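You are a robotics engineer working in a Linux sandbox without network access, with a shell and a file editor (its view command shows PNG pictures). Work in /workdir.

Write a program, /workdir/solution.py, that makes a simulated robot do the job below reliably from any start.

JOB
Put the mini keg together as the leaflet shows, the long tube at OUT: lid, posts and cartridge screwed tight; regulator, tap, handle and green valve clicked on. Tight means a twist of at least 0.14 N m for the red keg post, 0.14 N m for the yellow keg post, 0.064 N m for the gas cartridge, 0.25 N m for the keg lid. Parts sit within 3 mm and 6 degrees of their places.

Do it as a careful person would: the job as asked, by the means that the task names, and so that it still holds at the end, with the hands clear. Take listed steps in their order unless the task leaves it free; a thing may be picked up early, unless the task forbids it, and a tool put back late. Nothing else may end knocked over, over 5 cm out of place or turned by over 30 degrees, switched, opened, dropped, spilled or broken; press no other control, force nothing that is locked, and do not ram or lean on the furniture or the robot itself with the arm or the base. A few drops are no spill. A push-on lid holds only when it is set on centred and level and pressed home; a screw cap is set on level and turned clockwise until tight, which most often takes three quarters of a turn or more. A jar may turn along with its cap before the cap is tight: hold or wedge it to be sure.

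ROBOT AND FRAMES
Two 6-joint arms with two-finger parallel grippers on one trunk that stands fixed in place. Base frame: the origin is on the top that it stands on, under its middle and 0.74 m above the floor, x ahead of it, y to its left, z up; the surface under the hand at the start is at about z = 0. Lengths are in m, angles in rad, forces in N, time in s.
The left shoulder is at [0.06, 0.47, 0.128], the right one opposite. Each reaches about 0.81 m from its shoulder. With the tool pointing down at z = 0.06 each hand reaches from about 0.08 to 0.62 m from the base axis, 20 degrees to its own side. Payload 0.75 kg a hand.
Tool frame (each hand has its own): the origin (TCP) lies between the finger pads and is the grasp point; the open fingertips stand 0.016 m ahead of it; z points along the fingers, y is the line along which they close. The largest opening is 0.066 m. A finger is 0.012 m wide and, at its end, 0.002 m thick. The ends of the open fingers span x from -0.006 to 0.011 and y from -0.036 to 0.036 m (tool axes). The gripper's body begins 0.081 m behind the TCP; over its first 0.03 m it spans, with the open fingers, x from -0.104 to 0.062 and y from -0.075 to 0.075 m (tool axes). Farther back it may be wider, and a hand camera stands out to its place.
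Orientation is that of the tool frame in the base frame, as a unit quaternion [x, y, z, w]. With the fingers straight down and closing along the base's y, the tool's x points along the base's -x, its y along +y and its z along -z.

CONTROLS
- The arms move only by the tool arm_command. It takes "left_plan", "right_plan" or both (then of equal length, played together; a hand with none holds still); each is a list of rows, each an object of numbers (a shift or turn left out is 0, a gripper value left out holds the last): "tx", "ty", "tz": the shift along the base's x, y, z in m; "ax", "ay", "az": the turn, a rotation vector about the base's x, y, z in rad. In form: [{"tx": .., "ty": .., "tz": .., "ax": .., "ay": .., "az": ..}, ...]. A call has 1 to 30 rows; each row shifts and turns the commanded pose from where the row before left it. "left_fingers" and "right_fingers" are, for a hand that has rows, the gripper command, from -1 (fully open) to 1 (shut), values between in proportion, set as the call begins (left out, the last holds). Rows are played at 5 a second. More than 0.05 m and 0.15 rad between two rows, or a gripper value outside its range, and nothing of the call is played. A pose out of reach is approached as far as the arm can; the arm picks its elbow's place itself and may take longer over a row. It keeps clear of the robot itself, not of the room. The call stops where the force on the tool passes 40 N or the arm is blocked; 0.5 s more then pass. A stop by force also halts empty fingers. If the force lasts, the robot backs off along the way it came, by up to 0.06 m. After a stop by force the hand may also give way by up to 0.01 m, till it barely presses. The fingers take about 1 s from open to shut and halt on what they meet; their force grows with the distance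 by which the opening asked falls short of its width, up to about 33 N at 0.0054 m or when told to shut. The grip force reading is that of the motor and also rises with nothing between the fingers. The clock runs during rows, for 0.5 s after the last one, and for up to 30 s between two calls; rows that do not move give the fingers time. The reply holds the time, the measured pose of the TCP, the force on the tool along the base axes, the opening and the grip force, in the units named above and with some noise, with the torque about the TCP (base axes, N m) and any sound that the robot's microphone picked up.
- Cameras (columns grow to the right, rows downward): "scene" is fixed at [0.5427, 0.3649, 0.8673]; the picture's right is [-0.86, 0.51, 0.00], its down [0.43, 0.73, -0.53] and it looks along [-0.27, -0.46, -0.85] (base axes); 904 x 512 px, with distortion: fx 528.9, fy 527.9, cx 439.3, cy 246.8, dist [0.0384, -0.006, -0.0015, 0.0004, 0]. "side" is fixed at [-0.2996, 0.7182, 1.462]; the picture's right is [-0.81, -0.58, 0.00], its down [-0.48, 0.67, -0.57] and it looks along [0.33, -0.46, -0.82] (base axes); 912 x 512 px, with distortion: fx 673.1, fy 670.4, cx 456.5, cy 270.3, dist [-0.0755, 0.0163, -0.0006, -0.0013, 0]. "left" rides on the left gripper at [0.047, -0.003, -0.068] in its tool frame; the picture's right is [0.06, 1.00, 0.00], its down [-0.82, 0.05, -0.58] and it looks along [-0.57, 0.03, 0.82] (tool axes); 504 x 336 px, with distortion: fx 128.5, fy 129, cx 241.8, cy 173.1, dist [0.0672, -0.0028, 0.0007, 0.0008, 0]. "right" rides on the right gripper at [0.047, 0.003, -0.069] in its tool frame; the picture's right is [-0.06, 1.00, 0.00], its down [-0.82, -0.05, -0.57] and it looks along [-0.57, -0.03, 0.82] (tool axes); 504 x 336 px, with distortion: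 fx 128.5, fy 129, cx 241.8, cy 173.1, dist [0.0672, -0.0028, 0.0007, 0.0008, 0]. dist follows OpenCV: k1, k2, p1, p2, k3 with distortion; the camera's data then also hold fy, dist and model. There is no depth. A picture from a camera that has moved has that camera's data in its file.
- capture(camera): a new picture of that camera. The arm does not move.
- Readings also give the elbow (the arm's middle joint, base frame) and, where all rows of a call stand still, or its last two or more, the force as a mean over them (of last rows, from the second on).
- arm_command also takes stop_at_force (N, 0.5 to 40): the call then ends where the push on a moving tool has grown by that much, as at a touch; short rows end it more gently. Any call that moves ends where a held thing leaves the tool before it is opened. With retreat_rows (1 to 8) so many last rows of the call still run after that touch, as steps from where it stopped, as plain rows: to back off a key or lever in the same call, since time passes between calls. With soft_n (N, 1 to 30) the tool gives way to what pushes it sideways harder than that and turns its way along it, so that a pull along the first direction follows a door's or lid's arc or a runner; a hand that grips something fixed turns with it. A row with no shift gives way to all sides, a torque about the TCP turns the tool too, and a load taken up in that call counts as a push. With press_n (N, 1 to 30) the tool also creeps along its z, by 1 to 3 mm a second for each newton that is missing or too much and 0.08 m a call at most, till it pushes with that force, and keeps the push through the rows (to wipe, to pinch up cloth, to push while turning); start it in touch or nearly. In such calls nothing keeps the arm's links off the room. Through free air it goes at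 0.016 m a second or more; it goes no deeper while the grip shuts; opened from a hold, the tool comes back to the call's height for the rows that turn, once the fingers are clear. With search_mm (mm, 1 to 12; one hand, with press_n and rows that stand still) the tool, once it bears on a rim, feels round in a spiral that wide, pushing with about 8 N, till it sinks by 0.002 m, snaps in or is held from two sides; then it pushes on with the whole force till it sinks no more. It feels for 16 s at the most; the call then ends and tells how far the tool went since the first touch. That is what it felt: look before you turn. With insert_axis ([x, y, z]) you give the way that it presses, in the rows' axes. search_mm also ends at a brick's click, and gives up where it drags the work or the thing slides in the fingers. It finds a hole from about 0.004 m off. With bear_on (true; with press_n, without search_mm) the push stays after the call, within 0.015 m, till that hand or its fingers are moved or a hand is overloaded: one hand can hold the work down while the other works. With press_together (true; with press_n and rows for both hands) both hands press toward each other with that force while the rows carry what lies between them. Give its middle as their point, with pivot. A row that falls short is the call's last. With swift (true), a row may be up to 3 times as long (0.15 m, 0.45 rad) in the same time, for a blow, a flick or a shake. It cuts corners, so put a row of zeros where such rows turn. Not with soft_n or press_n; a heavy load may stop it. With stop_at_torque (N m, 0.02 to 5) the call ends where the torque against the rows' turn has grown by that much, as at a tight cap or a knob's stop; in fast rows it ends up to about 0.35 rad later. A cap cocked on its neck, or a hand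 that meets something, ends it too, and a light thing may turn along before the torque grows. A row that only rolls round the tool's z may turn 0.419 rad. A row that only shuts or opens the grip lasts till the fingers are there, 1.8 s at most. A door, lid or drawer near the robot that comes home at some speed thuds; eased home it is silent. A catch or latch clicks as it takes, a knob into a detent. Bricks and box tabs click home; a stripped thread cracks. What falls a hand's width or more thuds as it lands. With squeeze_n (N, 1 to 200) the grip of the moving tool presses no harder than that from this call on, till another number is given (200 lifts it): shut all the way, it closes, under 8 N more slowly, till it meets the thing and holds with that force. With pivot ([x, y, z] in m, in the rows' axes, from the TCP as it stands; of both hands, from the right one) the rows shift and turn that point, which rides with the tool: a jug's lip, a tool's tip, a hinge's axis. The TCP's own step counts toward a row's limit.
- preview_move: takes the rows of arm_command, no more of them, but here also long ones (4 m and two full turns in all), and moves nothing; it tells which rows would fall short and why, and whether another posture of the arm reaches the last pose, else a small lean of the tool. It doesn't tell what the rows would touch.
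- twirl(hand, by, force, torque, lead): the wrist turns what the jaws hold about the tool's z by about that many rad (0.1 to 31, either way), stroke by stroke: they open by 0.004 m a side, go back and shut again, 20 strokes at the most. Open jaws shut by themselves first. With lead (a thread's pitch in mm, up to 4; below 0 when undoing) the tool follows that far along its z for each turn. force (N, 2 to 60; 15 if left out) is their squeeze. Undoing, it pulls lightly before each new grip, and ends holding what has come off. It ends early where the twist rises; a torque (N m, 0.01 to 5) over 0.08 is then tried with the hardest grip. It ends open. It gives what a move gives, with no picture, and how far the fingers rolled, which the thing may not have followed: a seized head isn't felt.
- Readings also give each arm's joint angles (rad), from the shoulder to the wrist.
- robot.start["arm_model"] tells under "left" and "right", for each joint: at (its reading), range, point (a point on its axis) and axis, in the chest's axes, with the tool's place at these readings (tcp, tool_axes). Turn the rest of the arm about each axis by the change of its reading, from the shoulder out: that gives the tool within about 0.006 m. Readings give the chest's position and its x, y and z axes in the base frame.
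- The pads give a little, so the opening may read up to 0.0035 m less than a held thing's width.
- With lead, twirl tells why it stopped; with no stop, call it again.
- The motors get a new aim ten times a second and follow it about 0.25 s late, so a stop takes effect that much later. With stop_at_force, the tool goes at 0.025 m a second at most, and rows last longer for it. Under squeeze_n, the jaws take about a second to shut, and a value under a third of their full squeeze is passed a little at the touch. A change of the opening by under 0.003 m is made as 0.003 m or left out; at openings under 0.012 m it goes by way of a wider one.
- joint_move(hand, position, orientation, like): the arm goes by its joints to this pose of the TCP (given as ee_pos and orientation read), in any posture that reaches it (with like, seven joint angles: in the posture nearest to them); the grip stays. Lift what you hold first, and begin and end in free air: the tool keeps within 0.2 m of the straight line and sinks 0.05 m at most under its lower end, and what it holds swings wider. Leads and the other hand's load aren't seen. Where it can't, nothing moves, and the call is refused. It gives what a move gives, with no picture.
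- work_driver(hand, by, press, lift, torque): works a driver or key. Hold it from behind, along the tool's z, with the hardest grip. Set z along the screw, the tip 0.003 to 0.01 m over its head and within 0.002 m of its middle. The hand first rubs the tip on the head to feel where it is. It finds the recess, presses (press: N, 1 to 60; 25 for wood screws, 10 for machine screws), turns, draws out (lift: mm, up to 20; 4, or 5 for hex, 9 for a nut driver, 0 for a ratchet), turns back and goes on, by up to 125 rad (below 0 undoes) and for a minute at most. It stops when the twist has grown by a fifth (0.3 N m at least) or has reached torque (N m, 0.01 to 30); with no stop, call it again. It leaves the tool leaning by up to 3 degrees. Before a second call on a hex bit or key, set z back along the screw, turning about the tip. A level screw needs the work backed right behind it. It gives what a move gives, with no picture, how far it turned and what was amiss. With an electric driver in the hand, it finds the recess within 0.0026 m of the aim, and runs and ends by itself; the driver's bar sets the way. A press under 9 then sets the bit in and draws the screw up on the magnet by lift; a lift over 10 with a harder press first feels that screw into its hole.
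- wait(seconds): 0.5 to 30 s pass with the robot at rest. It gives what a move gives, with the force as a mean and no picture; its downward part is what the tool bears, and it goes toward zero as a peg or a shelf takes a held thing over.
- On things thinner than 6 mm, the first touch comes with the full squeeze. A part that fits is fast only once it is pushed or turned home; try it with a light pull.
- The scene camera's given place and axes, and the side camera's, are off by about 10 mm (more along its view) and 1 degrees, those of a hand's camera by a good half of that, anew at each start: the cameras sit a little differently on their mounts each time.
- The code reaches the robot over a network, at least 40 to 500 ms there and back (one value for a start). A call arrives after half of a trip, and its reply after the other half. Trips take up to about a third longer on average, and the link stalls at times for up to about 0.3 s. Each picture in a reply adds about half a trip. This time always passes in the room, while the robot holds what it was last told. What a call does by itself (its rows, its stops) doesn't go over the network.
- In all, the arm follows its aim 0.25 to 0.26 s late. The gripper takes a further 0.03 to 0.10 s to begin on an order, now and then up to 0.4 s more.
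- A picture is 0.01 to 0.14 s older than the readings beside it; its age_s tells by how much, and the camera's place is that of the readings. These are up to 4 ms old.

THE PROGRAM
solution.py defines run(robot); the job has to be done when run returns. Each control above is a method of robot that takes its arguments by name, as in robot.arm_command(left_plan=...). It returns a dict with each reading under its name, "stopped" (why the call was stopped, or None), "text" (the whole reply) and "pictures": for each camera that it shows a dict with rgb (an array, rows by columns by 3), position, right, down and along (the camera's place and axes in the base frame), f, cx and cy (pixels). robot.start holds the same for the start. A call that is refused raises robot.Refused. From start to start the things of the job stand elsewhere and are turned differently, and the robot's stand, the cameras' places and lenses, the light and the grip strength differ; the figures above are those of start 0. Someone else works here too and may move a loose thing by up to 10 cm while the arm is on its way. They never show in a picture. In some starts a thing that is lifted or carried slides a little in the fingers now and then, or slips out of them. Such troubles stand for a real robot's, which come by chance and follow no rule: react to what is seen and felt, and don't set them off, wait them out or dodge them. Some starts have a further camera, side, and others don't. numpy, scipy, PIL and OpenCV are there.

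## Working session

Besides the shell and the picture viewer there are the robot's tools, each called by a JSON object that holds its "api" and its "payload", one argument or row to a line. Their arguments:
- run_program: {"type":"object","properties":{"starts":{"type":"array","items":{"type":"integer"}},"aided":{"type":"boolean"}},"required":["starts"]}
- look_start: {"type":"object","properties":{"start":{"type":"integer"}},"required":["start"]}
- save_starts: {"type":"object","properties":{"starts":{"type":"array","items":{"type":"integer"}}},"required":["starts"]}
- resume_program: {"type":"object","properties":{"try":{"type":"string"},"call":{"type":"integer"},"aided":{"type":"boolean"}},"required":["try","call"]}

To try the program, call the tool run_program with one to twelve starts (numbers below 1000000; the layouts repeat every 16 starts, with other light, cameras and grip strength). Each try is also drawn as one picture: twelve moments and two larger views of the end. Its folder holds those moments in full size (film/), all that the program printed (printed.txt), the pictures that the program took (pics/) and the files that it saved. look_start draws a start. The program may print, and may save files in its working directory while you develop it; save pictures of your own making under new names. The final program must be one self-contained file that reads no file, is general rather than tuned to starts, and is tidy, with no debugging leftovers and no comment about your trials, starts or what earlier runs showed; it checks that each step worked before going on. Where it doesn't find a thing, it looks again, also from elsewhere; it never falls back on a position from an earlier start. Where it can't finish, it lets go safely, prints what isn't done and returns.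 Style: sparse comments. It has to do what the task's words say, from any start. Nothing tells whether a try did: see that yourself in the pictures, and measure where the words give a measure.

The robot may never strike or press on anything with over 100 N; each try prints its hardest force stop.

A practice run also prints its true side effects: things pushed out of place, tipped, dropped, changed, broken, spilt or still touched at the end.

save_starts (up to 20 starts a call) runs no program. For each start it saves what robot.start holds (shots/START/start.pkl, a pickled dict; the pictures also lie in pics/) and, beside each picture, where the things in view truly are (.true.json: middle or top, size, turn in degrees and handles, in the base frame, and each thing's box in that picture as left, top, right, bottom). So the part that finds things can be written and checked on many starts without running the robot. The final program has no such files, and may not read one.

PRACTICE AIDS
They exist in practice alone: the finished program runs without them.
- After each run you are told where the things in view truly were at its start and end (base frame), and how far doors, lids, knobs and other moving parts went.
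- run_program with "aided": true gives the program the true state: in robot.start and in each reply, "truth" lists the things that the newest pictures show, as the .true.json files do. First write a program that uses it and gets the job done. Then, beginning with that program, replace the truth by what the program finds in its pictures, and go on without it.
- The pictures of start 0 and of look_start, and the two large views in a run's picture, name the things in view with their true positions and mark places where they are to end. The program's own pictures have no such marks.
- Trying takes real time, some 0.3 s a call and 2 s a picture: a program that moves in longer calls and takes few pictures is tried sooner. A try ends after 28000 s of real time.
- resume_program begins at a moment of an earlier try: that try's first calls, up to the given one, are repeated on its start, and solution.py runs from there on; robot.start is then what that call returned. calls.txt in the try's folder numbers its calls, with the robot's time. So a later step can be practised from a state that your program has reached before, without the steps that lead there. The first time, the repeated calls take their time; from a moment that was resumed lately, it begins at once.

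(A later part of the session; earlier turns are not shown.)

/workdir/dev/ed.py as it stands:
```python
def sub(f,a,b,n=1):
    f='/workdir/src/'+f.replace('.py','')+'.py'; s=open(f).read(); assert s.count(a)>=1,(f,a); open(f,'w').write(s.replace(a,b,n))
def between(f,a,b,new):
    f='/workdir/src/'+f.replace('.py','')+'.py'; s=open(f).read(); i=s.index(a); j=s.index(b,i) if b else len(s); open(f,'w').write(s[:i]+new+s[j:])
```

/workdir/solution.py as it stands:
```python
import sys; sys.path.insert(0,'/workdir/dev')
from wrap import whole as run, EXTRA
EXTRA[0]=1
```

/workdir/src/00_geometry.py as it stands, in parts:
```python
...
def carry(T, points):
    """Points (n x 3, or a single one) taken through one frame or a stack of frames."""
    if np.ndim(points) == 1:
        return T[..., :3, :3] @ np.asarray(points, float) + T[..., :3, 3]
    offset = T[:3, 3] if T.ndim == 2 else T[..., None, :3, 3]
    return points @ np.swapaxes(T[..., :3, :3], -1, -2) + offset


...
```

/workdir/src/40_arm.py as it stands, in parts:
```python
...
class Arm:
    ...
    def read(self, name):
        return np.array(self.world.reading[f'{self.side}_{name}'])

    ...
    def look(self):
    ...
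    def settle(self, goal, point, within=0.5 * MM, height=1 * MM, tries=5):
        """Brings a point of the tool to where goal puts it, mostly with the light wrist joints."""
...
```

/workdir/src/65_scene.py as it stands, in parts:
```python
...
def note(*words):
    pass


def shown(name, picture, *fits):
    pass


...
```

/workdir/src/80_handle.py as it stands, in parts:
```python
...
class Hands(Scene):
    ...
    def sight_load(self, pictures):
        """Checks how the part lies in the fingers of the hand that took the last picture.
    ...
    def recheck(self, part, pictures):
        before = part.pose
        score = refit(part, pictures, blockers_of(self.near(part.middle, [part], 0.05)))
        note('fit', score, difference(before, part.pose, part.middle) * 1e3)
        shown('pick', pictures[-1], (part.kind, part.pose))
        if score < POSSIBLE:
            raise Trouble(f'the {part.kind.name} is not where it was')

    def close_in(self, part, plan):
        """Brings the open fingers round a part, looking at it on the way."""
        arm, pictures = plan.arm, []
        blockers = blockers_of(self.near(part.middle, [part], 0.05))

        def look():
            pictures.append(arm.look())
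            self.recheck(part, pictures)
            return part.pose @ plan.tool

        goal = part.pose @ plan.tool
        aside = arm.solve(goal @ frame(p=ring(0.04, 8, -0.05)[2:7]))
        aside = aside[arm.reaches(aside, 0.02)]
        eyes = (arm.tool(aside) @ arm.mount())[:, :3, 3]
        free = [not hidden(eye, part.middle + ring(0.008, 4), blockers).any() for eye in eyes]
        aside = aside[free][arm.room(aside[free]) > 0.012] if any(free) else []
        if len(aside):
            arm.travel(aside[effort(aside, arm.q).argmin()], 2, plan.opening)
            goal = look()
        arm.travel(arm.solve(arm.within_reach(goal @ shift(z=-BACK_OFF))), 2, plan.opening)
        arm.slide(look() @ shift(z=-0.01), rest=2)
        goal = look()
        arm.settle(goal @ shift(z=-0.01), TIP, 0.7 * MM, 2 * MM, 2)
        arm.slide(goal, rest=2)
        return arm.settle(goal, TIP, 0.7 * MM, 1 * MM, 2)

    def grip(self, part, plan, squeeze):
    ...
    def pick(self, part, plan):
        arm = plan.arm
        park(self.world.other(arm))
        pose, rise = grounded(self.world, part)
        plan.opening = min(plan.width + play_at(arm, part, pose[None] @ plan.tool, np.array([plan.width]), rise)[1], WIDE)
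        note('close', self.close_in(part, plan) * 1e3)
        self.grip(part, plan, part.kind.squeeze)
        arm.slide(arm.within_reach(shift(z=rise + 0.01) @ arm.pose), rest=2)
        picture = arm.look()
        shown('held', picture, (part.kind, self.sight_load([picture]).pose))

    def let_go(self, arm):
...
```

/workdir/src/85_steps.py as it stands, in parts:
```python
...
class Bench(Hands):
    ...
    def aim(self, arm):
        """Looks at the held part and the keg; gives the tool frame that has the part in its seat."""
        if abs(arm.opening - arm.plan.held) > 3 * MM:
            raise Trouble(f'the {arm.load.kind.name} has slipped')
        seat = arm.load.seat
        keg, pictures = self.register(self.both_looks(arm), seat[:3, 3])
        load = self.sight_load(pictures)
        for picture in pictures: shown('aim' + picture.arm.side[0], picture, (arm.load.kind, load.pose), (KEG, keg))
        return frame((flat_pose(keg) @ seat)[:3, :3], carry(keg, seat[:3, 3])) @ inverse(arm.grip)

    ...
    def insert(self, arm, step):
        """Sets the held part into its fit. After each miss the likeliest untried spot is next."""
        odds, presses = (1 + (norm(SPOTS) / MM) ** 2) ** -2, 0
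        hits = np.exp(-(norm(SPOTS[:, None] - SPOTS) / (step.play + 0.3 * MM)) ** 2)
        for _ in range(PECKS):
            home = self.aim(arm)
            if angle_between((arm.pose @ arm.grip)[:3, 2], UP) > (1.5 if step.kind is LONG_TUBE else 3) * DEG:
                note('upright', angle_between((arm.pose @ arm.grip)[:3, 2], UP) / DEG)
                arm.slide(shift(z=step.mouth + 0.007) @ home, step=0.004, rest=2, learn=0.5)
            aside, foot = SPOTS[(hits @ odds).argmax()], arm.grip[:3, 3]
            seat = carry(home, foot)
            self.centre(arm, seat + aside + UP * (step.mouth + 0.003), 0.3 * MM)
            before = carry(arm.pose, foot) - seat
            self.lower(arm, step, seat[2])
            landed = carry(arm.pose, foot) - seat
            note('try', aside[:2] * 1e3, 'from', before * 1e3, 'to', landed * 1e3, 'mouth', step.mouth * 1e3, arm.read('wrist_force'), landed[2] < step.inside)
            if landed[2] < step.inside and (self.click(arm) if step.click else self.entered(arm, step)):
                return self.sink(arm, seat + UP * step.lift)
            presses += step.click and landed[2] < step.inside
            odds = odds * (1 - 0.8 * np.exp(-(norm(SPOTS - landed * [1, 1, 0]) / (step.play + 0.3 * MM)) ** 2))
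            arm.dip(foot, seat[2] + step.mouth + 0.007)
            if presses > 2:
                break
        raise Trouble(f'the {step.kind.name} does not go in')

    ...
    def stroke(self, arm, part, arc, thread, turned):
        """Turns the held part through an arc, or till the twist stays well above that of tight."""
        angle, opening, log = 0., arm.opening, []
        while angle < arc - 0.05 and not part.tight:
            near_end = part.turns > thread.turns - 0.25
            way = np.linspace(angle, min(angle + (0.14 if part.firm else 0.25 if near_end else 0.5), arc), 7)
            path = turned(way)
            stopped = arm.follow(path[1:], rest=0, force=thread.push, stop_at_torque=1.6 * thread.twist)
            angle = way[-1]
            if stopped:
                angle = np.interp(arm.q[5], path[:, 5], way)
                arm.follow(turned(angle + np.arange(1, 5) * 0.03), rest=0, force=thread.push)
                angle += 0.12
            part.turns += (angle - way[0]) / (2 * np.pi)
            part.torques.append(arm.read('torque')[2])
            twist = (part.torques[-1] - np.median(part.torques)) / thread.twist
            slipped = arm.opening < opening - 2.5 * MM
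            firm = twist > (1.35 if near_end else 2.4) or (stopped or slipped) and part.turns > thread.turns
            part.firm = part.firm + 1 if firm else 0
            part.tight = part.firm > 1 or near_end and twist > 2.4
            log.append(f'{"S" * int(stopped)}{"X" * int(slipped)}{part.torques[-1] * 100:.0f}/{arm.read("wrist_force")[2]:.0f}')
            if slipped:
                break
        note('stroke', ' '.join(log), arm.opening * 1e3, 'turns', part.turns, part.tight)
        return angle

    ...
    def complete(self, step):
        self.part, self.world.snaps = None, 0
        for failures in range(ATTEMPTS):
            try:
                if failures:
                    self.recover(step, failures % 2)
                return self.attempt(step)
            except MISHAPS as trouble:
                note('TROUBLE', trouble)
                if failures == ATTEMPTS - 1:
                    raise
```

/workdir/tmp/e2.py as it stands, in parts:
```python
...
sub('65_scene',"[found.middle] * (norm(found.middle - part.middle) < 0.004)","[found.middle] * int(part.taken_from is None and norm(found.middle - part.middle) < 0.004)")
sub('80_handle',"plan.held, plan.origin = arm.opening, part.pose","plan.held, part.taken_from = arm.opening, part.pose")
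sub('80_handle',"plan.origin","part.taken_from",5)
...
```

```bash
cd /workdir && cat src/20_hand.py src/40_arm.py
```

```text
# ---------------------------------------------------------------- the robot's shape

UPPER_ARM, FOREARM, HAND = np.array([0.05955, 0., 0.3]), 0.3, 0.1997
TOOL = np.array([[0., 0., 1.], [0., 1., 0.], [-1., 0., 0.]])
JOINT_LOW = np.array([-1.2, -1.3, 0.42, -2.9, 0.28, -2.93])
JOINT_HIGH = np.array([1.2, 1.1, 2.75, 2.9, 2.05, 2.93])
WIDE = 0.066
TIP = np.array([3., 0., 16.]) * MM

# One finger in tool axes (mm), y counted from its own tip: edges in sight, then cross-sections
# (z, least and most x, least and most y).
FINGER_EDGES = [((-1.28, 0.21, 16.), (7.23, 0.22, 16.), 5),
                ((8.24, 1.46, 16.34), (18.85, 25., -37.54), 14),
                ((-26.39, 6.92, -52.23), (-1.53, 0.2, 16.01), 16),
                ((18.35, 7.22, -52.42), (10.09, 6.05, -43.53), 4),
                ((-19.58, 8.04, -72.), (-19.17, 7.86, -60.), 4)]
FINGER_CUTS = np.array([(16, -3, 9.3, 0.2, 2), (10, -4, 9.3, 0.8, 4.6), (-37.5, -21, 19, 5.4, 25), (-43, -23, 24.5, 6, 27),
                        (-52, -27, 24.5, 7, 28), (-58, -24, 22, 7.5, 28), (-81, -20, 18.5, 8, 28)])
# Balls (x, y, z, radius in mm) that cover the rail, the motor and both camera housings.
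BODY_BALLS = np.array(
    [(0, y, -95, 18) for y in range(-60, 61, 20)] + [(0, 0, z, 36) for z in (-125, -160, -195)]
    + [(50, 0, -76, 15), (46, 0, -94, 13), (28, 0, -104, 14), (-45, 0, -135, 20)]
    + [(x, y, z, 18) for x, z in ((-74, -102), (-92, -104), (-92, -128)) for y in (-10, 10)]) * MM


def finger_corners(heights):
    z = np.array(heights, float)
    x0, x1, y0, y1 = (np.interp(-z, -FINGER_CUTS[:, 0], c) for c in FINGER_CUTS.T[1:])
    return np.vstack([np.stack([x, y, z], 1) for x in (x0, (x0 + x1) / 2, x1) for y in (y0, y1)]) * MM


def both_fingers(points, opening):
    one = points + [0, opening / 2, 0]
    return np.vstack([one, one * [1, -1, 1]])


def hand_balls(opening):
    points = both_fingers(finger_corners((16, 10, 2, -8, -20, -37, -52, -70)), opening)
    return np.vstack([np.c_[points, np.zeros(len(points))], BODY_BALLS])


def hand_hulls(opening):
    """What the hand hides from another camera."""
    fingers = [half for heights in ((16, 10, -37.5), (-37.5, -43, -52, -81))
               for half in np.split(both_fingers(finger_corners(heights), opening), 2)]
    boxes = [((-16, 16), (-76, 76), (-110, -80)), ((-36, 62), (-30, 30), (-200, -81)), ((36, 64), (-15, 15), (-90, -62))]
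    return [Hull(points, 1 * MM) for points in fingers + [grid(*box) * MM for box in boxes]]


def finger_edges(opening):
    P = np.vstack([np.linspace(a, b, n + 2)[1:-1] for a, b, n in FINGER_EDGES]) * MM
    t = np.vstack([np.tile(unit(np.subtract(b, a)), (n, 1)) for a, b, n in FINGER_EDGES])
    return both_fingers(P, opening), np.vstack([t, t * [-1, 1, -1]])


def mask_fingers(picture, tool, opening):
    picture.free[:] = 1
    for heights in (np.linspace(16, -52, 18), np.linspace(-37, -72, 12)):
        for points in np.split(both_fingers(finger_corners(heights), opening), 2):
            uv = picture.project(carry(tool, points)).round().astype(np.int32)
            cv2.fillConvexPoly(picture.free, cv2.convexHull(uv), 0)
    picture.free = cv2.erode(picture.free, np.ones((5, 5), np.uint8))


def find_mount(picture, mount, opening):
    """Where the camera truly sits on the hand, from where it sees the fingers."""
    P, t = finger_edges(opening)

    def edges(picture, T):
        keep = picture.shows(picture.project(carry(T, P)))
        return carry(T, P[keep]), t[keep] @ T[:3, :3].T

    picture.pose = mount
    steps = grid(span(12, 2), span(12, 2), span(20, 2)) * MM @ mount[:3, :3].T
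    fits = [Fit([picture], edges, T, TIP, np.repeat([5 * MM, 0.015], 3), (6, 4, 3, 2, 1.5), sign=-1)
            for T in likeliest([picture], edges, np.eye(4), frame(p=steps), sign=-1)]
    best = max(fits, key=lambda fit: fit.score)
    return inverse(best.pose) @ mount, best.score


def chain(q):
    """Tool frame, elbow and wrist, seen from the shoulder."""
    upper = turn(Z, q[..., 0]) @ turn(Y, q[..., 1])
    fore = upper @ turn(Y, q[..., 2] - np.pi / 2)
    hand = fore @ turn(X, q[..., 3]) @ turn(Y, q[..., 4]) @ turn(X, q[..., 5])
    elbow = upper @ UPPER_ARM
    wrist = elbow + fore[..., 0] * FOREARM
    return frame(hand @ TOOL, wrist + hand[..., 0] * HAND), elbow, wrist


def unchain(T):
    """Joint angles for tool frames seen from the shoulder; nan where out of reach."""
    w = T[..., :3, 3] - T[..., :3, 2] * HAND
    upper, bend, d = norm(UPPER_ARM), np.arctan2(UPPER_ARM[0], UPPER_ARM[2]), norm(w)
    with np.errstate(invalid='ignore'):
        lift = np.arccos((upper ** 2 + d * d - FOREARM ** 2) / (2 * upper * d))
        fold = np.arccos((upper ** 2 + FOREARM ** 2 - d * d) / (2 * upper * FOREARM))
    waist = np.arctan2(w[..., 1], w[..., 0])
    shoulder = np.arctan2(norm(w[..., :2]), w[..., 2]) - lift - bend
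    elbow = np.pi - fold + bend
    fore = turn(Z, waist) @ turn(Y, shoulder + elbow - np.pi / 2)
    M = np.swapaxes(fore, -1, -2) @ T[..., :3, :3] @ TOOL.T
    return np.stack([waist, shoulder, elbow, np.arctan2(M[..., 1, 0], -M[..., 2, 0]),
                     np.arccos(np.clip(M[..., 0, 0], -1, 1)),
                     np.arctan2(M[..., 0, 1], M[..., 0, 2])], -1)


def jacobian(q, point=np.zeros(3)):
    """How a point of the tool shifts, and how the tool turns, with each joint."""
    T, *moved = chain(q + np.vstack([np.zeros(6), 1e-5 * np.eye(6)]))[0]
    return np.array([difference(T, M, carry(T, point)) for M in moved]).T / 1e-5


def weight_moments(q):
    """The arm's own weight as a moment on the shoulder and on the elbow (N m)."""
    T, elbow, wrist = chain(q)
    out = turn(Z, q[..., 0])[..., 0]
    e, w, z = ((v * out).sum(-1) for v in (elbow, wrist, T[..., :3, 2]))
    on_elbow = 14.4 * (w - e) + 0.67 * z
    return np.stack([on_elbow + 25.2 * e, on_elbow], -1)


def tool_frame(point, heading, tilt=0.):
    """The tool at a point with its camera's side facing heading; tilt leans the hand that way."""
    return frame(turn(Z, heading) @ turn(Y, tilt) @ np.diag([1., -1., -1.]), point)
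# ---------------------------------------------------------------- moving

SAG = np.array([0., -2.2, -2., 0., 0., 0.]) * 1e-3
FRICTION = np.array([2., 1.3, 1.4, 2., 2., 2.]) * 1e-3
STIFFNESS = np.array([100., 250., 240., 75., 130., 40.])
FINE_SHARE = np.array([2., 1.5, 2.5, 12., 12., 12.]) * 1e-3
FINE_GAIN = np.array([1., 2., 1.2, 0.9, 0.9, 0.9])
ROW_SHIFT, ROW_TURN = 0.048, 0.145
JOINT_COST = np.array([2.5, 2.5, 2., 1., 1.2, 0.8])


def usable(q, spare=0.):
    with np.errstate(invalid='ignore'):
        inside = ((q > JOINT_LOW + spare) & (q < JOINT_HIGH - spare)).all(-1)
        return inside & (q[..., 4] < 1.94 + 0.11 * np.cos(q[..., 5]) - spare)


def effort(a, b):
    return norm((a - b) * JOINT_COST)


class Arm:
    def __init__(self, world, side):
        self.world, self.side = world, side
        start = world.reading
        model = start['arm_model'][side]
        axes = np.array(model['axis'])
        self.signs = np.array([1, 1, 1, -1, 1, -1]) if axes[0, 2] < 0 else np.ones(6)
        self.signs[0] = np.sign(axes[0, 2])
        self.shoulder = np.round(np.add(model['point'][1], start['chest position']), 3)
        self.facing = -np.sign(self.shoulder[1]) * 0.7
        self.aim = self.nominal(self.angles(model['at']))
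        self.told_mount = inverse(self.aim) @ Picture(start['pictures'][side]).pose
        self.seen_mount = self.told_mount
        self.errors = np.zeros(17)
        self.trim = np.zeros((2, 6))
        self.aim_known = False
        self.load = self.grip = self.plan = None

    def read(self, name):
        return np.array(self.world.reading[f'{self.side}_{name}'])

    def angles(self, reading):
        return np.delete(reading, 2) * self.signs

    @property
    def q(self):
        """The joint angles, sharpened by the finer reading of the tool's position."""
        q = self.angles(self.read('joint angles'))
        J = jacobian(q)[:3]
        miss = self.read('ee_pos') - self.nominal(q)[:3, 3]
        return q + J.T @ np.linalg.solve(J @ J.T + 0.02 * np.eye(3), miss)

    @property
    def aim_angles(self):
        return unchain(frame(p=-self.shoulder) @ self.aim)

    @property
    def opening(self):
        return float(self.read('opening'))

    @property
    def pose(self):
        return self.tool(self.q)

    def nominal(self, q):
        return frame(p=self.shoulder) @ chain(q)[0]

    # errors: joint offsets (6), give under the arm's weight (2), base shift (3), camera mount (6)

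    def bent(self, q, errors):
        give = np.zeros(np.shape(q))
        give[..., 1:3] = weight_moments(q) * errors[6:8]
        return errors[:6] + give

    def tool(self, q, errors=None):
        errors = self.errors if errors is None else errors
        return frame(p=self.shoulder + errors[8:11]) @ chain(q + self.bent(q, errors))[0]

    def mount(self, errors=None):
        return nudged(self.seen_mount, (self.errors if errors is None else errors)[11:], TIP)

    def solve(self, T):
        true = unchain(frame(p=-self.shoulder - self.errors[8:11]) @ T)
        return true - self.bent(true - self.errors[:6], self.errors)

    def reaches(self, q, spare=0.):
        return usable(q - self.facing * np.eye(6)[0], spare)

    def look(self):
        data = self.world.call('capture', camera=self.side)['pictures'][self.side]
        picture = Picture(data)
        picture.arm, picture.q, picture.opening = self, self.q, self.opening
        self.place_camera(picture)
        mask_fingers(picture, picture.tool, picture.opening)
        other = self.world.other(self)
        picture.hands = [(hand_hulls(other.opening), other.pose)]
        picture.loads = [(arm.load.kind.bodies, arm.pose @ arm.grip) for arm in self.world.arms if arm.load]
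        return picture

    def place_camera(self, picture):
        picture.tool = self.tool(picture.q)
        picture.pose = picture.tool @ self.mount()

    def lead(self, q, sense):
        """How far the motors' aim has to run ahead of joints that move this way."""
        loads = np.r_[1, weight_moments(q), 1, 1, 1]
        trim = (self.trim[0] * (1 - sense) + self.trim[1] * (1 + sense)) / 2
        return (SAG + FRICTION * sense) * loads + np.eye(6)[1] * 2e-3 * sense + trim

    def send(self, aims, opening=None, **options):
        """Plays tool frames as rows. Returns whether they ended at a stop that was asked for."""
        rows = []
        for T in aims:
            step = difference(self.aim, T, self.aim[:3, 3])
            count = int(max(norm(step[:3]) / ROW_SHIFT, norm(step[3:]) / ROW_TURN)) + 1
            rows += [dict(zip(('tx', 'ty', 'tz', 'ax', 'ay', 'az'), (step / count).tolist()))] * count
            self.aim = T
        if opening is not None:
            options[f'{self.side}_fingers'] = float(np.clip(1 - 2 * opening / WIDE, -1, 1))
        for first in range(0, len(rows), 30):
            stopped = self.world.call('arm_command', **{f'{self.side}_plan': rows[first:first + 30]},
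                                      **options)['stopped']
            if stopped:
                self.aim, self.aim_known = self.nominal(self.q), False
                if not any(words in stopped for words in ('torque grew', 'it sank', 'as was asked')):
                    raise Trouble(stopped)
                return True
        return False

    def follow(self, path, rest=1, learn=0., force=0., play=2e-3, **options):
        """Goes through joint angles, a row each, bearing down with a force.

        learn is the share of the final miss that later moves allow for."""
        behind, aims = self.q, []
        for q in path:
            behind = np.clip(behind, q - play, q + play)
            give = -force * jacobian(q, TIP)[2] / STIFFNESS if force else 0
            sense = np.clip((q - behind + give) / play, -1, 1)
            aims.append(q + give + self.lead(q, sense))
        stopped = self.send(self.nominal(np.array(aims + aims[-1:] * rest)), **options)
        short = np.clip(path[-1] - self.q, -0.012, 0.012)
        self.trim += learn * short * np.array([(sense < -0.9) + 0.5 * (sense > 0.9),
                                               (sense > 0.9) + 0.5 * (sense < -0.9)])
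        return stopped

    def line(self, start, goal, step=0.01, step_turn=0.08):
        """Tool frames along the straight way, without its start."""
        way = difference(start, goal, start[:3, 3])
        count = int(max(norm(way[:3]) / step, norm(way[3:]) / step_turn)) + 1
        return np.array([nudged(start, way * (k + 1) / count, start[:3, 3]) for k in range(count)])

    def slide(self, goal, step=0.008, **options):
        path = self.solve(self.line(self.pose, goal, step))
        if not self.reaches(path, -0.1).all():
            raise Trouble('out of reach')
        return self.follow(np.vstack([path[:-1], (path[-2:].mean(0) + path[-1]) / 2, path[-1]]), **options)

    def within_reach(self, T):
        """The frame T, if need be with the hand tipped toward the shoulder about the fingertips."""
        tip = carry(T, TIP)
        axis = unit(np.cross(tip - self.shoulder, UP))
        tipped = [nudged(T, np.r_[0, 0, 0, axis * angle * DEG], tip) for angle in (0, 2, -2, 5, -5, 10, -10, 20)]
        return next((T for T in tipped if self.reaches(self.solve(T), -0.05)), T)

    def withdraw(self, distance):
        self.slide(self.within_reach(self.pose @ shift(z=-distance)), rest=2)

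    def fix_aim(self):
        """Makes the pose that the robot holds known again. The hand has to be in free air."""
        q = self.q
        T = self.nominal(q + self.lead(q, 0))
        v = rotvec(T[:3, :3])
        quaternion = np.r_[unit(v) * np.sin(norm(v) / 2), np.cos(norm(v) / 2)]
        try:
            self.world.call('joint_move', hand=self.side, position=T[:3, 3].tolist(),
                            orientation=quaternion.tolist(), like=self.read('joint angles').tolist())
        except Trouble:
            return
        self.aim, self.aim_known = T, True

    def travel(self, goal, rest=1, opening=None):
        """Goes to joint angles on a way that clears everything known, slowly where it is close."""
        if not self.aim_known and self.room(self.q) > 0.025:
            self.fix_aim()
        stops, path = self.route(self.q, goal, max(opening or 0, self.opening)), []
        for a, b in zip(stops, stops[1:]):
            q = np.linspace(a, b, int(effort(a, b) / 0.1) + 3)
            T = self.tool(q)
            steps = np.array([difference(A, B, A[:3, 3]) for A, B in zip(T, T[1:])])
            pace = np.clip(self.room(q[1:]) + 0.002, 0.01, 0.03 if self.load else 0.044)
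            rows = np.r_[0, np.cumsum(np.maximum((norm(steps[:, :3]) + 0.06 * norm(steps[:, 3:])) / pace,
                                                 norm(steps[:, 3:]) / 0.135))]
            times = np.r_[np.linspace(0, rows[-1], int(rows[-1]) + 2)[1:-1], max(rows[-1] - 0.2, 0), rows[-1]]
            path += list(a + (b - a) * np.interp(times, rows, np.linspace(0, 1, len(q)))[:, None])
        self.trim *= 0.5
        self.follow(path, rest, opening=opening)
        if rest and np.abs(self.q - goal).max() > 0.018:
            self.aim_known = False

    def route(self, start, goal, opening):
        """The shortest clear way over raised and random stops, checked lazily."""
        ends, dice = np.array([start, goal]), self.world.dice
        at_ends = self.room(ends, opening) - 2.5 * MM
        T = self.tool(ends)
        backed = [shift(z=up) @ T @ shift(z=-back) for up in (0, 0.03, 0.08, 0.15) for back in (0, 0.05)]
        nodes = self.solve(np.vstack(backed[1:]))
        for margin, count in ((0.025, 0), (0.025, 40), (0.02, 150), (0.012, 150), (0.005, 300)):

            def spare(q):
                need = np.minimum((at_ends + 1.6 * margin * effort(q[:, None], ends)).min(1), margin)
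                return self.room(q, opening) - need

            def clear(a, b):
                return spare(np.linspace(a, b, int(effort(a, b) / 0.05) + 3)).min() >= 0

            if not count and clear(start, goal):
                return ends
            mixed = start + (goal - start) * np.clip(dice.uniform(-0.5, 1.5, (count, 1)), 0, 1)
            noise = (dice.normal(size=(count, 6)) - np.eye(6)[1]) * dice.uniform(0.03, 0.45, (count, 1))
            tried = np.vstack([nodes, mixed + noise])
            tried = tried[self.reaches(tried)]
            stops = shortest_way(np.vstack([ends, tried[spare(tried) > 0]]), clear) if len(tried) else None
            if stops is not None:
                return stops
        raise Trouble('no clear way')

    def balls(self, q, opening=None):
        """Centres and radii of balls that cover the hand, the load and the links."""
        hand = hand_balls(self.opening if opening is None else opening)
        _, elbow, wrist = chain(q + self.bent(q, self.errors))
        links = [wrist + (elbow - wrist) * k / 6 for k in range(1, 7)] + [elbow * 0.8, elbow * 0.6]
        centres = [carry(self.tool(q), hand[:, :3]), np.stack(links, -2) + self.shoulder]
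        return np.concatenate(centres, -2), np.r_[hand[:, 3], np.full(len(links), 0.04)]

    def room(self, q, opening=None, ignore=()):
        """The least distance from the arm, and from what it holds, to anything else."""
        centres, radii = self.balls(q, opening)
        if self.load:
            skin = carry(self.tool(q) @ self.grip, self.load.kind.skin)
            centres, radii = np.concatenate([centres, skin], -2), np.r_[radii, np.zeros(skin.shape[-2])]
        return self.world.room(centres, radii, self, (self.load, *ignore))

    def settle(self, goal, point, within=0.5 * MM, height=1 * MM, tries=5):
        """Brings a point of the tool to where goal puts it, mostly with the light wrist joints."""
        weight = 2.5 / np.array([within, within, height, 0.02, 0.02, 0.04])
        for left in range(tries, -1, -1):
            miss = difference(self.pose, goal, carry(self.pose, point))
            if not left or norm(miss[:2]) < within and (np.abs(miss * weight) < 2.5).all():
                return miss
            J = jacobian(self.q, point) * weight[:, None]
            step = np.linalg.solve(J.T @ J + np.diag(1 / FINE_SHARE ** 2), J.T @ (weight * miss))
            self.send([self.nominal(self.aim_angles + step * FINE_GAIN)] * 2)

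    def dip(self, point, height, force=None):
        """Takes a point of the tool to a height by the shoulder alone, which keeps it over its spot.

        With a force it pushes no harder than that; else the way has to be free."""
        for _ in range(8):
            q, aim = self.q, self.aim_angles
            lever = -jacobian(q, point)[2, 1]
            way = (carry(self.pose, point)[2] - height) / lever
            sense = np.sign(way)
            edge = q[1] + self.lead(q, sense)[1]
            most = max(force * lever / STIFFNESS[1], 0.01) if force else np.inf
            if abs(way) * lever < 0.8 * MM or force and (way < 0 or aim[1] - edge > 0.85 * most):
                break
            share = min(way + sense * max(sense * (aim[1] - edge), 0), most)
            self.send(self.nominal(aim + np.eye(6)[1] * (edge + share * np.c_[[0.5, 1, 1]] - aim[1])))
            if not force and sense * (self.q[1] - q[1]) > 0.002:
                self.trim[int(sense > 0), 1] += 0.8 * (self.aim_angles - self.q - self.lead(q, sense))[1]
        return carry(self.pose, point)[2]

    def set_fingers(self, opening, squeeze=200.):
        self.send([self.aim], opening, squeeze_n=squeeze)

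    def press(self, q, point, force):
        """Has a point of the tool, which is held up at q, press down with a force."""
        give = -force * jacobian(q, point)[2] / STIFFNESS
        self.send([self.nominal(q + give + self.lead(q, np.clip(give / 0.002, -1, 1)))] * 3)

    def feel_in(self, force):
        """Feels round for a hole and presses into it. Where none is found, a stop ends the push."""
        if not self.send([self.aim] * 3, press_n=force, search_mm=3, insert_axis=[0, 0, -1]):
            self.send([shift(z=-0.01) @ self.aim], stop_at_force=2)

    def relax(self):
        self.follow([self.q])


def shortest_way(nodes, clear):
    """From nodes[0] to nodes[1] over links that pass clear()."""
    cost = effort(nodes[:, None], nodes) + 0.5
    checked = set()
    for _ in range(150):
        total, came = cost[0].copy(), np.zeros(len(nodes), int)
        for _ in range(4):
            via = total[:, None] + cost
            better = via.min(0) < total
            came, total = np.where(better, via.argmin(0), came), np.minimum(total, via.min(0))
        if not np.isfinite(total[1]):
            return None
        way = [1]
        while way[0]:
            way.insert(0, came[way[0]])
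        for a, b in zip(way, way[1:]):
            if (a, b) not in checked and not clear(nodes[a], nodes[b]):
                cost[a, b] = cost[b, a] = np.inf
                break
            checked.add((a, b))
        else:
            return nodes[way]
    return None


class World:
    """The robot and everything that it knows of."""

    def __init__(self, robot):
        self.robot, self.reading = robot, robot.start
        self.dice, self.snaps = np.random.default_rng(0), 0
        self.arms = [Arm(self, side) for side in ('right', 'left')]
        fixtures = [drum(50, 0, 60), drum(32, 0, 1000), box((690, -900, 0), (900, 900, 900)),
                    box((-300, -900, 0), (900, -640, 900))]
        for arm in self.arms:
            foot = frame(p=arm.shoulder * [1, 1, 0])
            fixtures += [drum(112, 0, 22, foot), drum(65, 0, 150, foot)]
        self.things = [obstacle('stand and walls', *fixtures)]

    def call(self, control, **arguments):
        try:
            reply = getattr(self.robot, control)(**arguments)
        except self.robot.Refused as refusal:
            raise Trouble(f'{control} was refused: {refusal}') from None
        if 'clock' in reply:
            self.reading = reply
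        self.snaps += 'snap' in str(reply.get('heard'))
        if reply.get('heard'): note('HEARD', reply['heard'])
        return reply

    def other(self, arm):
        return self.arms[arm is self.arms[0]]

    def room(self, centres, radii, arm, ignore=()):
        least = np.minimum(centres[..., 2] - radii, 0.1)
        flat = centres.reshape(-1, 3)
        low, high = flat.min(0), flat.max(0)
        for thing in self.things:
            for solid in thing.kind.solids if thing not in ignore else ():
                middle = carry(thing.pose, solid.place[:3, 3])
                if norm(middle - np.clip(middle, low, high)) < norm(solid.half) + 0.08:
                    least = np.minimum(least, solid.distance(centres, thing.pose) - radii)
        others, sizes = self.other(arm).balls(self.other(arm).q)
        for centre, size in zip(others[::4], sizes[::4]):
            if self.other(arm) not in ignore and norm(centre - np.clip(centre, low, high)) < 0.2:
                least = np.minimum(least, norm(centres - centre) - radii - size - 0.04)
        return least.min(-1)
```

```bash
cd /workdir && cat src/65_scene.py src/70_plan.py
```

```text
# ---------------------------------------------------------------- keeping track of things

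SURE, POSSIBLE = 0.4, 0.28
KEG_DOUBT = np.array([0.004, 0.004, 0.002, 0.01, 0.01, 0.03])


def note(*words):
    pass


def shown(name, picture, *fits):
    pass


class Scene:
    """Where the keg, the parts and everything around them are."""

    def __init__(self, world):
        self.world, self.seated, self.doubted = world, [], []
        self.keg, unknown = get_ready(world)
        pictures = survey(world, self.keg, world.arms, WORK_LOW, WORK_HIGH, 10)
        world.things.append(Thing(LEAFLET, find_leaflet(pictures, self.keg).pose))
        world.things += find_other_kit(pictures)
        world.things.remove(unknown)
        ground = Ground(pictures, WORK_LOW, WORK_HIGH, keg=self.keg)
        for kind in BLOCKS:
            world.things += find_block(kind, ground, world.things)
        world.things += find_parts(PARTS, ground, world.things, 0.2)
        for part in sorted(self.loose(), key=lambda part: part.middle[1]):
            part = self.look_near(part.kind, part.middle, part)
            if part and part.score < SURE:
                world.things.remove(part)
        for kind in self.missing():
            self.search(kind, ground)

    def missing(self):
        kinds = list(PARTS)
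        for part in self.loose() + self.seated:
            kinds.remove(part.kind)
        return kinds

    def loose(self, kind=None):
        return [thing for thing in self.world.things if isinstance(thing.kind, Part)
                and thing not in self.seated and kind in (None, thing.kind)]

    def near(self, point, without=(), reach=0.15):
        return [t for t in self.world.things if t not in without and t.distance(point) < reach]

    def keg_edges(self, picture, T):
        things = [(KEG, T)] + [(part.kind, T @ part.seat) for part in self.seated]
        blockers = [(kind.bodies, pose) for kind, pose in things] + picture.loads
        found = [edge_points(picture, kind.bodies, pose, blockers[:k] + blockers[k + 1:], 2.5 if k else 4)
                 for k, (kind, pose) in enumerate(things)]
        return np.vstack([P for P, _ in found]), np.vstack([t for _, t in found])

    def sight_keg(self, pictures, point=KEG.middle, reach=0.02):
        """The keg's pose as the pictures show it, best near a point of the keg."""
        T = self.keg.pose
        fits = [Fit(pictures, self.keg_edges, T, point, KEG_DOUBT, reaches)
                for reaches in ((3, 2, 1.5), (8, 5, 3, 2, 1.5))]
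        fit = max(fits, key=lambda fit: fit.score)
        if fit.score < 0.45:
            moves = frame(p=grid(span(reach, 0.002), span(reach, 0.002), [0]))
            T = likeliest(pictures, functools.partial(rim_of_keg, spacing=6), T, moves)[0]
            for start in likeliest(pictures, self.keg_edges, T, T @ spin(span(45, 1) * DEG) @ inverse(T), 1):
                moved = Fit(pictures, self.keg_edges, start, point, KEG_DOUBT, (3, 2, 1.5))
                fit = moved if moved.score > fit.score + 0.03 else fit
        note('keg', fit.score, fit.count, difference(self.keg.pose, fit.pose, fit.about) * 1e3)
        if fit.score < 0.22 or fit.count < 30:
            raise Trouble('the keg is not where it was')
        self.keg.pose = flat_pose(fit.pose)
        for part in self.seated:
            part.pose = self.keg.pose @ part.seat
        return fit.pose

    def register(self, pictures, point):
        """The keg's pose in the last picture, and the pictures that show it, made to agree on it."""
        kegs = {}
        for picture in pictures:
            try:
                kegs[picture] = self.sight_keg([picture], point)
            except Trouble:
                if picture is pictures[-1]:
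                    raise
        for picture, keg in kegs.items():
            picture.pose = kegs[pictures[-1]] @ inverse(keg) @ picture.pose
        return kegs[pictures[-1]], list(kegs)

    def find_keg(self, arm):
        """Looks down on the whole keg, which may have been moved."""
        park(self.world.other(arm))
        q, _ = viewpoints(arm, self.keg.middle, (0.18, 0.22), range(-45, 16, 15), 0.025)
        if len(q):
            arm.travel(q[np.argmin(effort(q, arm.q) + 2 * np.abs(q[:, 4] - 1.3))], rest=2)
        self.sight_keg([arm.look()], reach=0.11)

    def spot(self, kind, pictures, place, reach, without=None):
        """The best guess at a part round a place, on the table or on the keg."""
        known = [thing for thing in self.world.things if thing is not without]
        low, high = np.maximum(place[:2] - reach, WORK_LOW - 0.05), np.minimum(place[:2] + reach, WORK_HIGH + 0.05)
        found = find_parts([kind], Ground(pictures, low, high, keg=self.keg), known, POSSIBLE)
        if place[2] > DECK * MM:
            middle = self.keg.middle[:2]
            for level, reach in ((DECK * MM, 0.085), (LID_TOP * MM, 0.03)):
                found += find_parts([kind], Ground(pictures, middle - reach, middle + reach, level), known, POSSIBLE)
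        return max(found, key=lambda guess: guess.score, default=None)

    def look_near(self, kind, place, old=None):
        """Looks closely for a part at or near a place; what it finds replaces old."""
        for _ in range(3):
            pictures = close_views(self.world, place)
            guess = self.spot(kind, pictures, place, 0.04, old)
            if not guess or guess.score < SURE:
                guess = self.spot(kind, pictures, place, 0.14, old)
            if old:
                self.world.things.remove(old)
            if not guess:
                note('look', kind.name, place * 1e3, 'NOTHING')
                return None
            guess.score = refit(guess, pictures, blockers_of(self.near(guess.middle)))
            note('look', kind.name, place * 1e3, guess.score, guess.middle * 1e3, guess.pose[2, 2], guess)
            shown('look', pictures[-1], (kind, guess.pose))
            self.world.things.append(guess)
            if norm((guess.middle - place)[:2]) < 0.035:
                break
            old, place = guess, guess.middle
        return guess

    def find_again(self, part):
        """Looks for a part where it was last. A poor find, or a spot that keeps failing, is dropped."""
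        found = self.look_near(part.kind, part.middle, part)
        if found:
            self.doubted += [found.middle] * int(part.taken_from is None and norm(found.middle - part.middle) < 0.004)
            if self.trust(found) < SURE:
                self.world.things.remove(found)

    def trust(self, part):
        return part.score - 0.06 * sum(norm(place - part.middle) < 0.008 for place in self.doubted)

    def search(self, kind, ground=None):
        """Looks for a part all over the table, anew unless its pictures are given, and on the keg."""
        note('SEARCH', kind.name)
        things, places, seen = self.world.things, [], []
        if not ground:
            pictures = survey(self.world, self.keg, self.world.arms, WORK_LOW, WORK_HIGH, 10)
            ground, places = Ground(pictures, WORK_LOW, WORK_HIGH, keg=self.keg), [self.keg.middle + 0.01 * UP]
        for place in [guess.middle for guess in find_parts([kind] * 3, ground, things, 0.2)] + places:
            part = self.look_near(kind, place)
            if part and self.trust(part) > SURE:
                return part
            if part:
                things.remove(part)
                seen.append(part)
        if seen:
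            things.append(max(seen, key=self.trust))
            return things[-1]
# ---------------------------------------------------------------- choosing grasps

HEADINGS = np.arange(24) * 15 * DEG
LEANS = np.arange(-23, 25) * 7.5 * DEG
DEPTHS = np.array([13.5, 11., 8.]) * MM
PAD = np.array([(TIP[0] / MM + x, 0.2 + 0.097 * (16 - z), z) for z in np.arange(16, -30, -2.5)
                for x in np.linspace(min(-6, 0.36 * z - 10.3), max(6, 8.2 - 0.2 * z), 7)]) * MM
BACK_OFF, PLAY, RELEASE = 0.028, 0.014, 0.008


class Grasps:
    """All ways to hold a kind of part, by grip, heading, lean and depth.

    The last grip takes the part by its two ends, which only serves to move it on the table."""

    def __init__(self, kind):
        grips = np.vstack([kind.grips, [kind.height / 2, kind.height, 0]])
        index = grid(*(np.arange(len(a)) for a in (grips, HEADINGS, LEANS, DEPTHS)))
        self.shape = tuple(index.max(0) + 1)
        height, self.width, aside = grips[index[:, 0]].T
        heading, self.lean, self.depth = HEADINGS[index[:, 1]], LEANS[index[:, 2]], DEPTHS[index[:, 3]]
        self.by_ends = index[:, 0] == len(kind.grips)
        self.point = np.stack([aside * np.sin(heading), -aside * np.cos(heading), height], 1)
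        self.axes = turn(X, self.by_ends * np.pi / 2) @ turn(Z, heading)
        self.tool = (frame(self.axes, self.point) @ tool_frame(np.zeros(3), 0., self.lean)
                     @ shift(-TIP[0], 0, -self.depth))
        self.fits = ~self.by_ends | (np.abs(np.sin(heading)) < 0.01) & kind.round & (0.02 < kind.height < 0.056)
        part = Thing(kind, np.eye(4))
        for width in np.unique(self.width[self.fits]):
            own = self.fits & (self.width == width)
            tools = self.tool[own]
            gaps = part.distance(carry(tools, both_fingers(PAD, width))).reshape(len(tools), 2, -1).min(2)
            clear = (part.distance(carry(tools, BODY_BALLS[:, :3])) > BODY_BALLS[:, 3]).all(1)
            self.fits[own] = ((gaps > -0.3 * MM) & (gaps < 1.2 * MM)).all(1) & clear
        self.cost = 0.5 * (self.depth - DEPTHS[-1]) / (DEPTHS[0] - DEPTHS[-1]) + self.by_ends


@functools.lru_cache(None)
def grasps_of(kind):
    return Grasps(kind)


def posture_cost(arm, q):
    """Grows near the ends of the joints' ranges, with the arm stretched and the forearm rolled."""
    q = q - arm.facing * np.eye(6)[0]
    return (3 * ramp(np.minimum(q - JOINT_LOW, JOINT_HIGH - q).min(-1), 0.25, 0) ** 2
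            + 2 * ramp(q[..., 2], 1.1, 0.45) ** 2 + 0.3 * np.abs(q[..., 3]))


def access_cost(arm, tools, widths, play, ways, ignore):
    """How awkward it is to work at these frames, with the fingers from widths to play wider.

    The hand also has to shift by each of the ways."""
    q = arm.solve(np.array([tools] + [frame(p=way) @ tools for way in ways]))
    cost = np.where(arm.reaches(q).all(0), posture_cost(arm, q).max(0), np.inf)
    ignore = [*ignore, arm.world.other(arm)]
    tips = np.flatnonzero(norm(hand_balls(0)[:, :3] - TIP) < 0.02)
    for width in np.unique(widths):
        own = np.flatnonzero(np.isfinite(cost) & (widths == width))
        if len(own):
            centres, radii = arm.balls(q[:, own], min(width + play, WIDE))
            ends = np.concatenate([centres[:, :, tips], arm.balls(q[:1, own], width)[0][:, :, tips]])
            near = arm.world.room(ends, radii[tips], arm, ignore).min(0)
            far = arm.world.room(np.delete(centres, tips, 2), np.delete(radii, tips), arm, ignore).min(0)
            cost[own] += np.where((near > -MM) & (far > MM),
                                  8 * ramp(near, 2.5 * MM, -MM) ** 2 + 6 * ramp(far, 14 * MM, 0) ** 2, np.inf)
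    return cost


def grounded(world, part):
    """The part's pose with the error in its height taken out, and how far it must rise to be free."""
    low = carry(part.pose, part.kind.skin)[:, 2].min()
    for thing in world.things:
        for hole in carry(thing.pose, thing.kind.holes):
            if norm(hole - part.pose[:3, 3]) < 0.008:
                return shift(z=hole[2] - low) @ part.pose, thing.middle[2] - hole[2] + 0.012
    level = min((0, DECK * MM, LID_TOP * MM), key=lambda level: abs(level - low))
    return shift(z=(level - low) * (abs(level - low) < 0.01)) @ part.pose, 0.03 if level else 0.015


def play_at(arm, part, tools, widths, rise):
    """The costs of taking a part at these frames, and the fingers' play: less if it lies hemmed in."""
    ways = [-BACK_OFF * tools[:, :3, 2], UP * rise]
    wide = access_cost(arm, tools, widths, PLAY, ways, [part])
    if wide.min(initial=np.inf) > 3:
        narrow = access_cost(arm, tools, widths, RELEASE, ways, [part]) + 1.5
        if narrow.min(initial=np.inf) < wide.min(initial=np.inf):
            return narrow, RELEASE
    return wide, PLAY


def pick_costs(arm, part):
    grasps = grasps_of(part.kind)
    pose, rise = grounded(arm.world, part)
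    tools = pose @ grasps.tool
    cost = np.full(len(tools), np.inf)
    own = grasps.fits & (tools[:, 2, 2] < -0.15) & (np.abs(tools[:, 2, 1]) < 0.55)
    cost[own] = (play_at(arm, part, tools[own], grasps.width[own], rise)[0]
                 + grasps.cost[own] + 4 * np.abs(tools[own, 2, 1]))
    return cost.reshape(grasps.shape)


def place_costs(arm, kind, seat, rise, play, ignore):
    """By the hand's heading at the seat.

    Leaning a little to the camera's side shows the seat best; a stretched arm misses a fine fit."""
    grasps = grasps_of(kind)
    own = ~grasps.by_ends & (np.abs(grasps.lean) < 91 * DEG)
    tools, cost = seat @ grasps.tool[own], np.full(len(own), np.inf)
    ways = [-BACK_OFF * tools[:, :3, 2], UP * rise]
    foot = carry(inverse(grasps.tool[own] @ arm.mount()), np.zeros(3))
    stretch = ramp(np.nan_to_num(arm.solve(tools)[:, 2]), 1.4, 0.7)
    cost[own] = (access_cost(arm, tools, grasps.width[own], RELEASE, ways, ignore)
                 + 1.5 * (grasps.lean[own] - 0.2) ** 2 + 8 * ramp(-foot[:, 1] / foot[:, 2], 0.7, 1.2) ** 2
                 + 6 * MM / play * stretch ** 2)
    return cost.reshape(grasps.shape)


class Plan:
    """One of a kind's grasps, for an arm; yaw is how the part will be turned at its seat."""

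    def __init__(self, arm, kind, index, cost, yaw=0.):
        grasps = grasps_of(kind)
        k = np.ravel_multi_index(index, grasps.shape)
        self.arm, self.cost, self.yaw = arm, cost, yaw
        self.tool, self.point, self.lean = grasps.tool[k], grasps.point[k], grasps.lean[k]
        self.width, self.axes, self.depth = grasps.width[k], grasps.axes[k], grasps.depth[k]
        self.opening = min(self.width + PLAY, WIDE)


def cheapest(plans):
    return min(plans, key=lambda plan: plan.cost)


def best_grasp(arm, kind, costs):
    return Plan(arm, kind, np.unravel_index(costs.argmin(), costs.shape), costs.min())


def best_transfer(arm, kind, pick, place, yaw_cost):
    steps = np.arange(len(HEADINGS))
    total = pick[:, :, None] + place[:, None] + yaw_cost[steps - steps[:, None]][..., None, None]
    grip, taken, put, lean, depth = np.unravel_index(total.argmin(), total.shape)
    return Plan(arm, kind, (grip, taken, lean, depth), total.min(), HEADINGS[put - taken])


def free_spots(world, part, count=2):
    """For each arm, roomy places on the table that it reaches with ease."""
    xs, ys = np.arange(0.14, 0.5, 0.01), np.arange(-0.5, 0.24, 0.01)
    cells = grid(xs, ys, [0.01]).reshape(len(xs), -1, 3)
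    room = np.min([thing.distance(cells) for thing in world.things if thing is not part], axis=0)
    spots = []
    for arm in world.arms:
        ease = np.minimum(room, 0.11) - 0.3 * np.abs(norm((cells - arm.shoulder)[..., :2]) - 0.38)
        spots += [cells[k] * [1, 1, 0] for k in peaks(ease, count, 8) if room[k] > 0.035]
    return spots


def on_table(kind, T):
    """The pose T moved to stand on the table at the origin."""
    return shift(*-carry(T, kind.middle)[:2], -carry(T, kind.skin)[:, 2].min()) @ T


def table_poses(world, part, lying):
    """Free places to stand a part on, and to lay it in the way of one pose."""
    kind = part.kind
    rests = [np.eye(4)] if lying[2, 2] > 0.95 else [on_table(kind, lying), np.eye(4)][:1 + int(kind.stands)]
    return [frame(p=spot) @ spin(yaw) @ rest for spot in free_spots(world, part) for rest in rests
            for yaw in ([0] if kind.round and rest[2, 2] > 0.95 else HEADINGS[::3])]


def way_round(world, part, picks, places, yaw_cost):
    """Total cost, grasp and new pose for first moving a part to where it is better taken from."""
    start, kind, ways = part.pose, part.kind, [(np.inf, None, None)]
    for part.pose in table_poses(world, part, kind.rests[0] if start[2, 2] < -0.7 else start):
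        again = {arm: pick_costs(arm, part) for arm in world.arms}
        first = cheapest(best_grasp(arm, kind, picks[arm] + again[arm]) for arm in again)
        second = cheapest(best_transfer(arm, kind, again[arm], places[arm], yaw_cost) for arm in again)
        ways.append((first.cost + min(second.cost, 40), first, part.pose))
    part.pose = start
    return min(ways, key=lambda way: way[0])


def best_stroke(arm, part, height, width):
    """A grasp for screwing a part in, at the start of the longest arc that the hand can turn."""
    best = Plan(arm, part.kind, (0, 0, 0, 0), np.inf)
    best.width, best.opening, best.point = width, min(width + PLAY, WIDE), UP * height
    for lean in span(25, 5) * DEG:
        tools = tool_frame(best.point, HEADINGS, lean) @ shift(z=-DEPTHS[1])
        costs = np.tile(access_cost(arm, part.pose @ tools, np.full(len(tools), width), PLAY,
                                    [UP * 0.012, UP * -0.003], [part]), 2)
        for last, count in itertools.product(range(len(tools)), range(3, len(tools))):
            cost = costs[last:last + count].max() + 30 / count + 8 * abs(lean)
            if cost < best.cost:
                best.cost, best.lean, best.arc = cost, lean, HEADINGS[count - 1]
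                best.tool = tools[(last + count - 1) % len(tools)]
    return best
```

```bash
cd /workdir && cat > tmp/e1.py <<'EOF'
import sys; sys.path.insert(0,'/workdir/dev')
from ed import *
sub('80_handle',"        note('close', self.close_in(part, plan) * 1e3)\n","        self.close_in(part, plan)\n")
sub('80_handle',"        return arm.settle(goal, TIP, 0.7 * MM, 1 * MM, 2)\n","        arm.settle(goal, TIP, 0.7 * MM, 1 * MM, 2)\n")
sub('80_handle',"""        picture = arm.look()
        shown('held', picture, (part.kind, self.sight_load([picture]).pose))
""","""        picture = arm.look()  # dev
        shown('held', picture, (part.kind, self.sight_load([picture]).pose))  # dev: self.sight_load([arm.look()])
""")
sub('80_handle',"        before = part.pose\n","        before = part.pose  # dev\n")
sub('85_steps',"            before = carry(arm.pose, foot) - seat\n","            before = carry(arm.pose, foot) - seat  # dev\n")
sub('85_steps',"        angle, opening, log = 0., arm.opening, []\n","        angle, opening = 0., arm.opening\n        log = []  # dev\n")
sub('85_steps',"""{arm.read("wrist_force")[2]:.0f}')\n""","""{arm.read("wrist_force")[2]:.0f}')  # dev\n""")
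sub('85_steps',"        load = self.sight_load(pictures)\n","        load = self.sight_load(pictures)  # dev: self.sight_load(pictures)\n")
sub('85_steps',"            except MISHAPS as trouble:\n                note('TROUBLE', trouble)\n","            except MISHAPS as trouble:  # dev: except MISHAPS:\n                note('TROUBLE', trouble)\n")
EOF
python tmp/e1.py
cat > dev/build.py <<'EOF'
"""src/*.py -> one file without the dev hooks"""
import ast, glob, re, sys
out=[]
def hook(n):
    if isinstance(n,ast.Expr) and isinstance(n.value,ast.Call) and getattr(n.value.func,'id','') in('note','shown'): return True
    if isinstance(n,ast.FunctionDef) and n.name in('note','shown'): return True
    return isinstance(n,(ast.For,ast.If)) and not n.orelse and all(hook(b) for b in n.body)
for f in sorted(glob.glob('/workdir/src/*.py')):
    s=open(f).read(); L=s.split('\n'); drop=set()
    for n in ast.walk(ast.parse(s)):
        if hook(n): drop|=set(range(n.lineno-1,n.end_lineno))
    keep=[]
    for i,l in enumerate(L):
        if '  # dev: ' in l: keep.append(l[:len(l)-len(l.lstrip())]+l.split('  # dev: ')[1])
        elif i not in drop and not l.endswith('  # dev'): keep.append(l)
    out.append('\n'.join(keep).strip('\n'))
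s=re.sub(r'\n{4,}','\n\n\n','\n\n\n'.join(out))+'\n'
ast.parse(s)
open(sys.argv[1] if len(sys.argv)>1 else '/workdir/solution.py','w').write(s)
L=s.split('\n'); print(len(L),'lines; over 120:',[i+1 for i,l in enumerate(L) if len(l)>120])
EOF
python dev/build.py tmp/built.py; python -m pyflakes tmp/built.py 2>&1 | head; grep -n "note\|shown\|dev" tmp/built.py
```

```text
2378 lines; over 120: [442, 471, 644, 703, 1967, 2084]
python3.13: No module named pyflakes
391:    edges(picture, T) gives the model's edge points; doubt (6 deviations along axes) is how far
1995:        """After a mishap: notes whether the hand has lost its part, and backs it away from things."""
```

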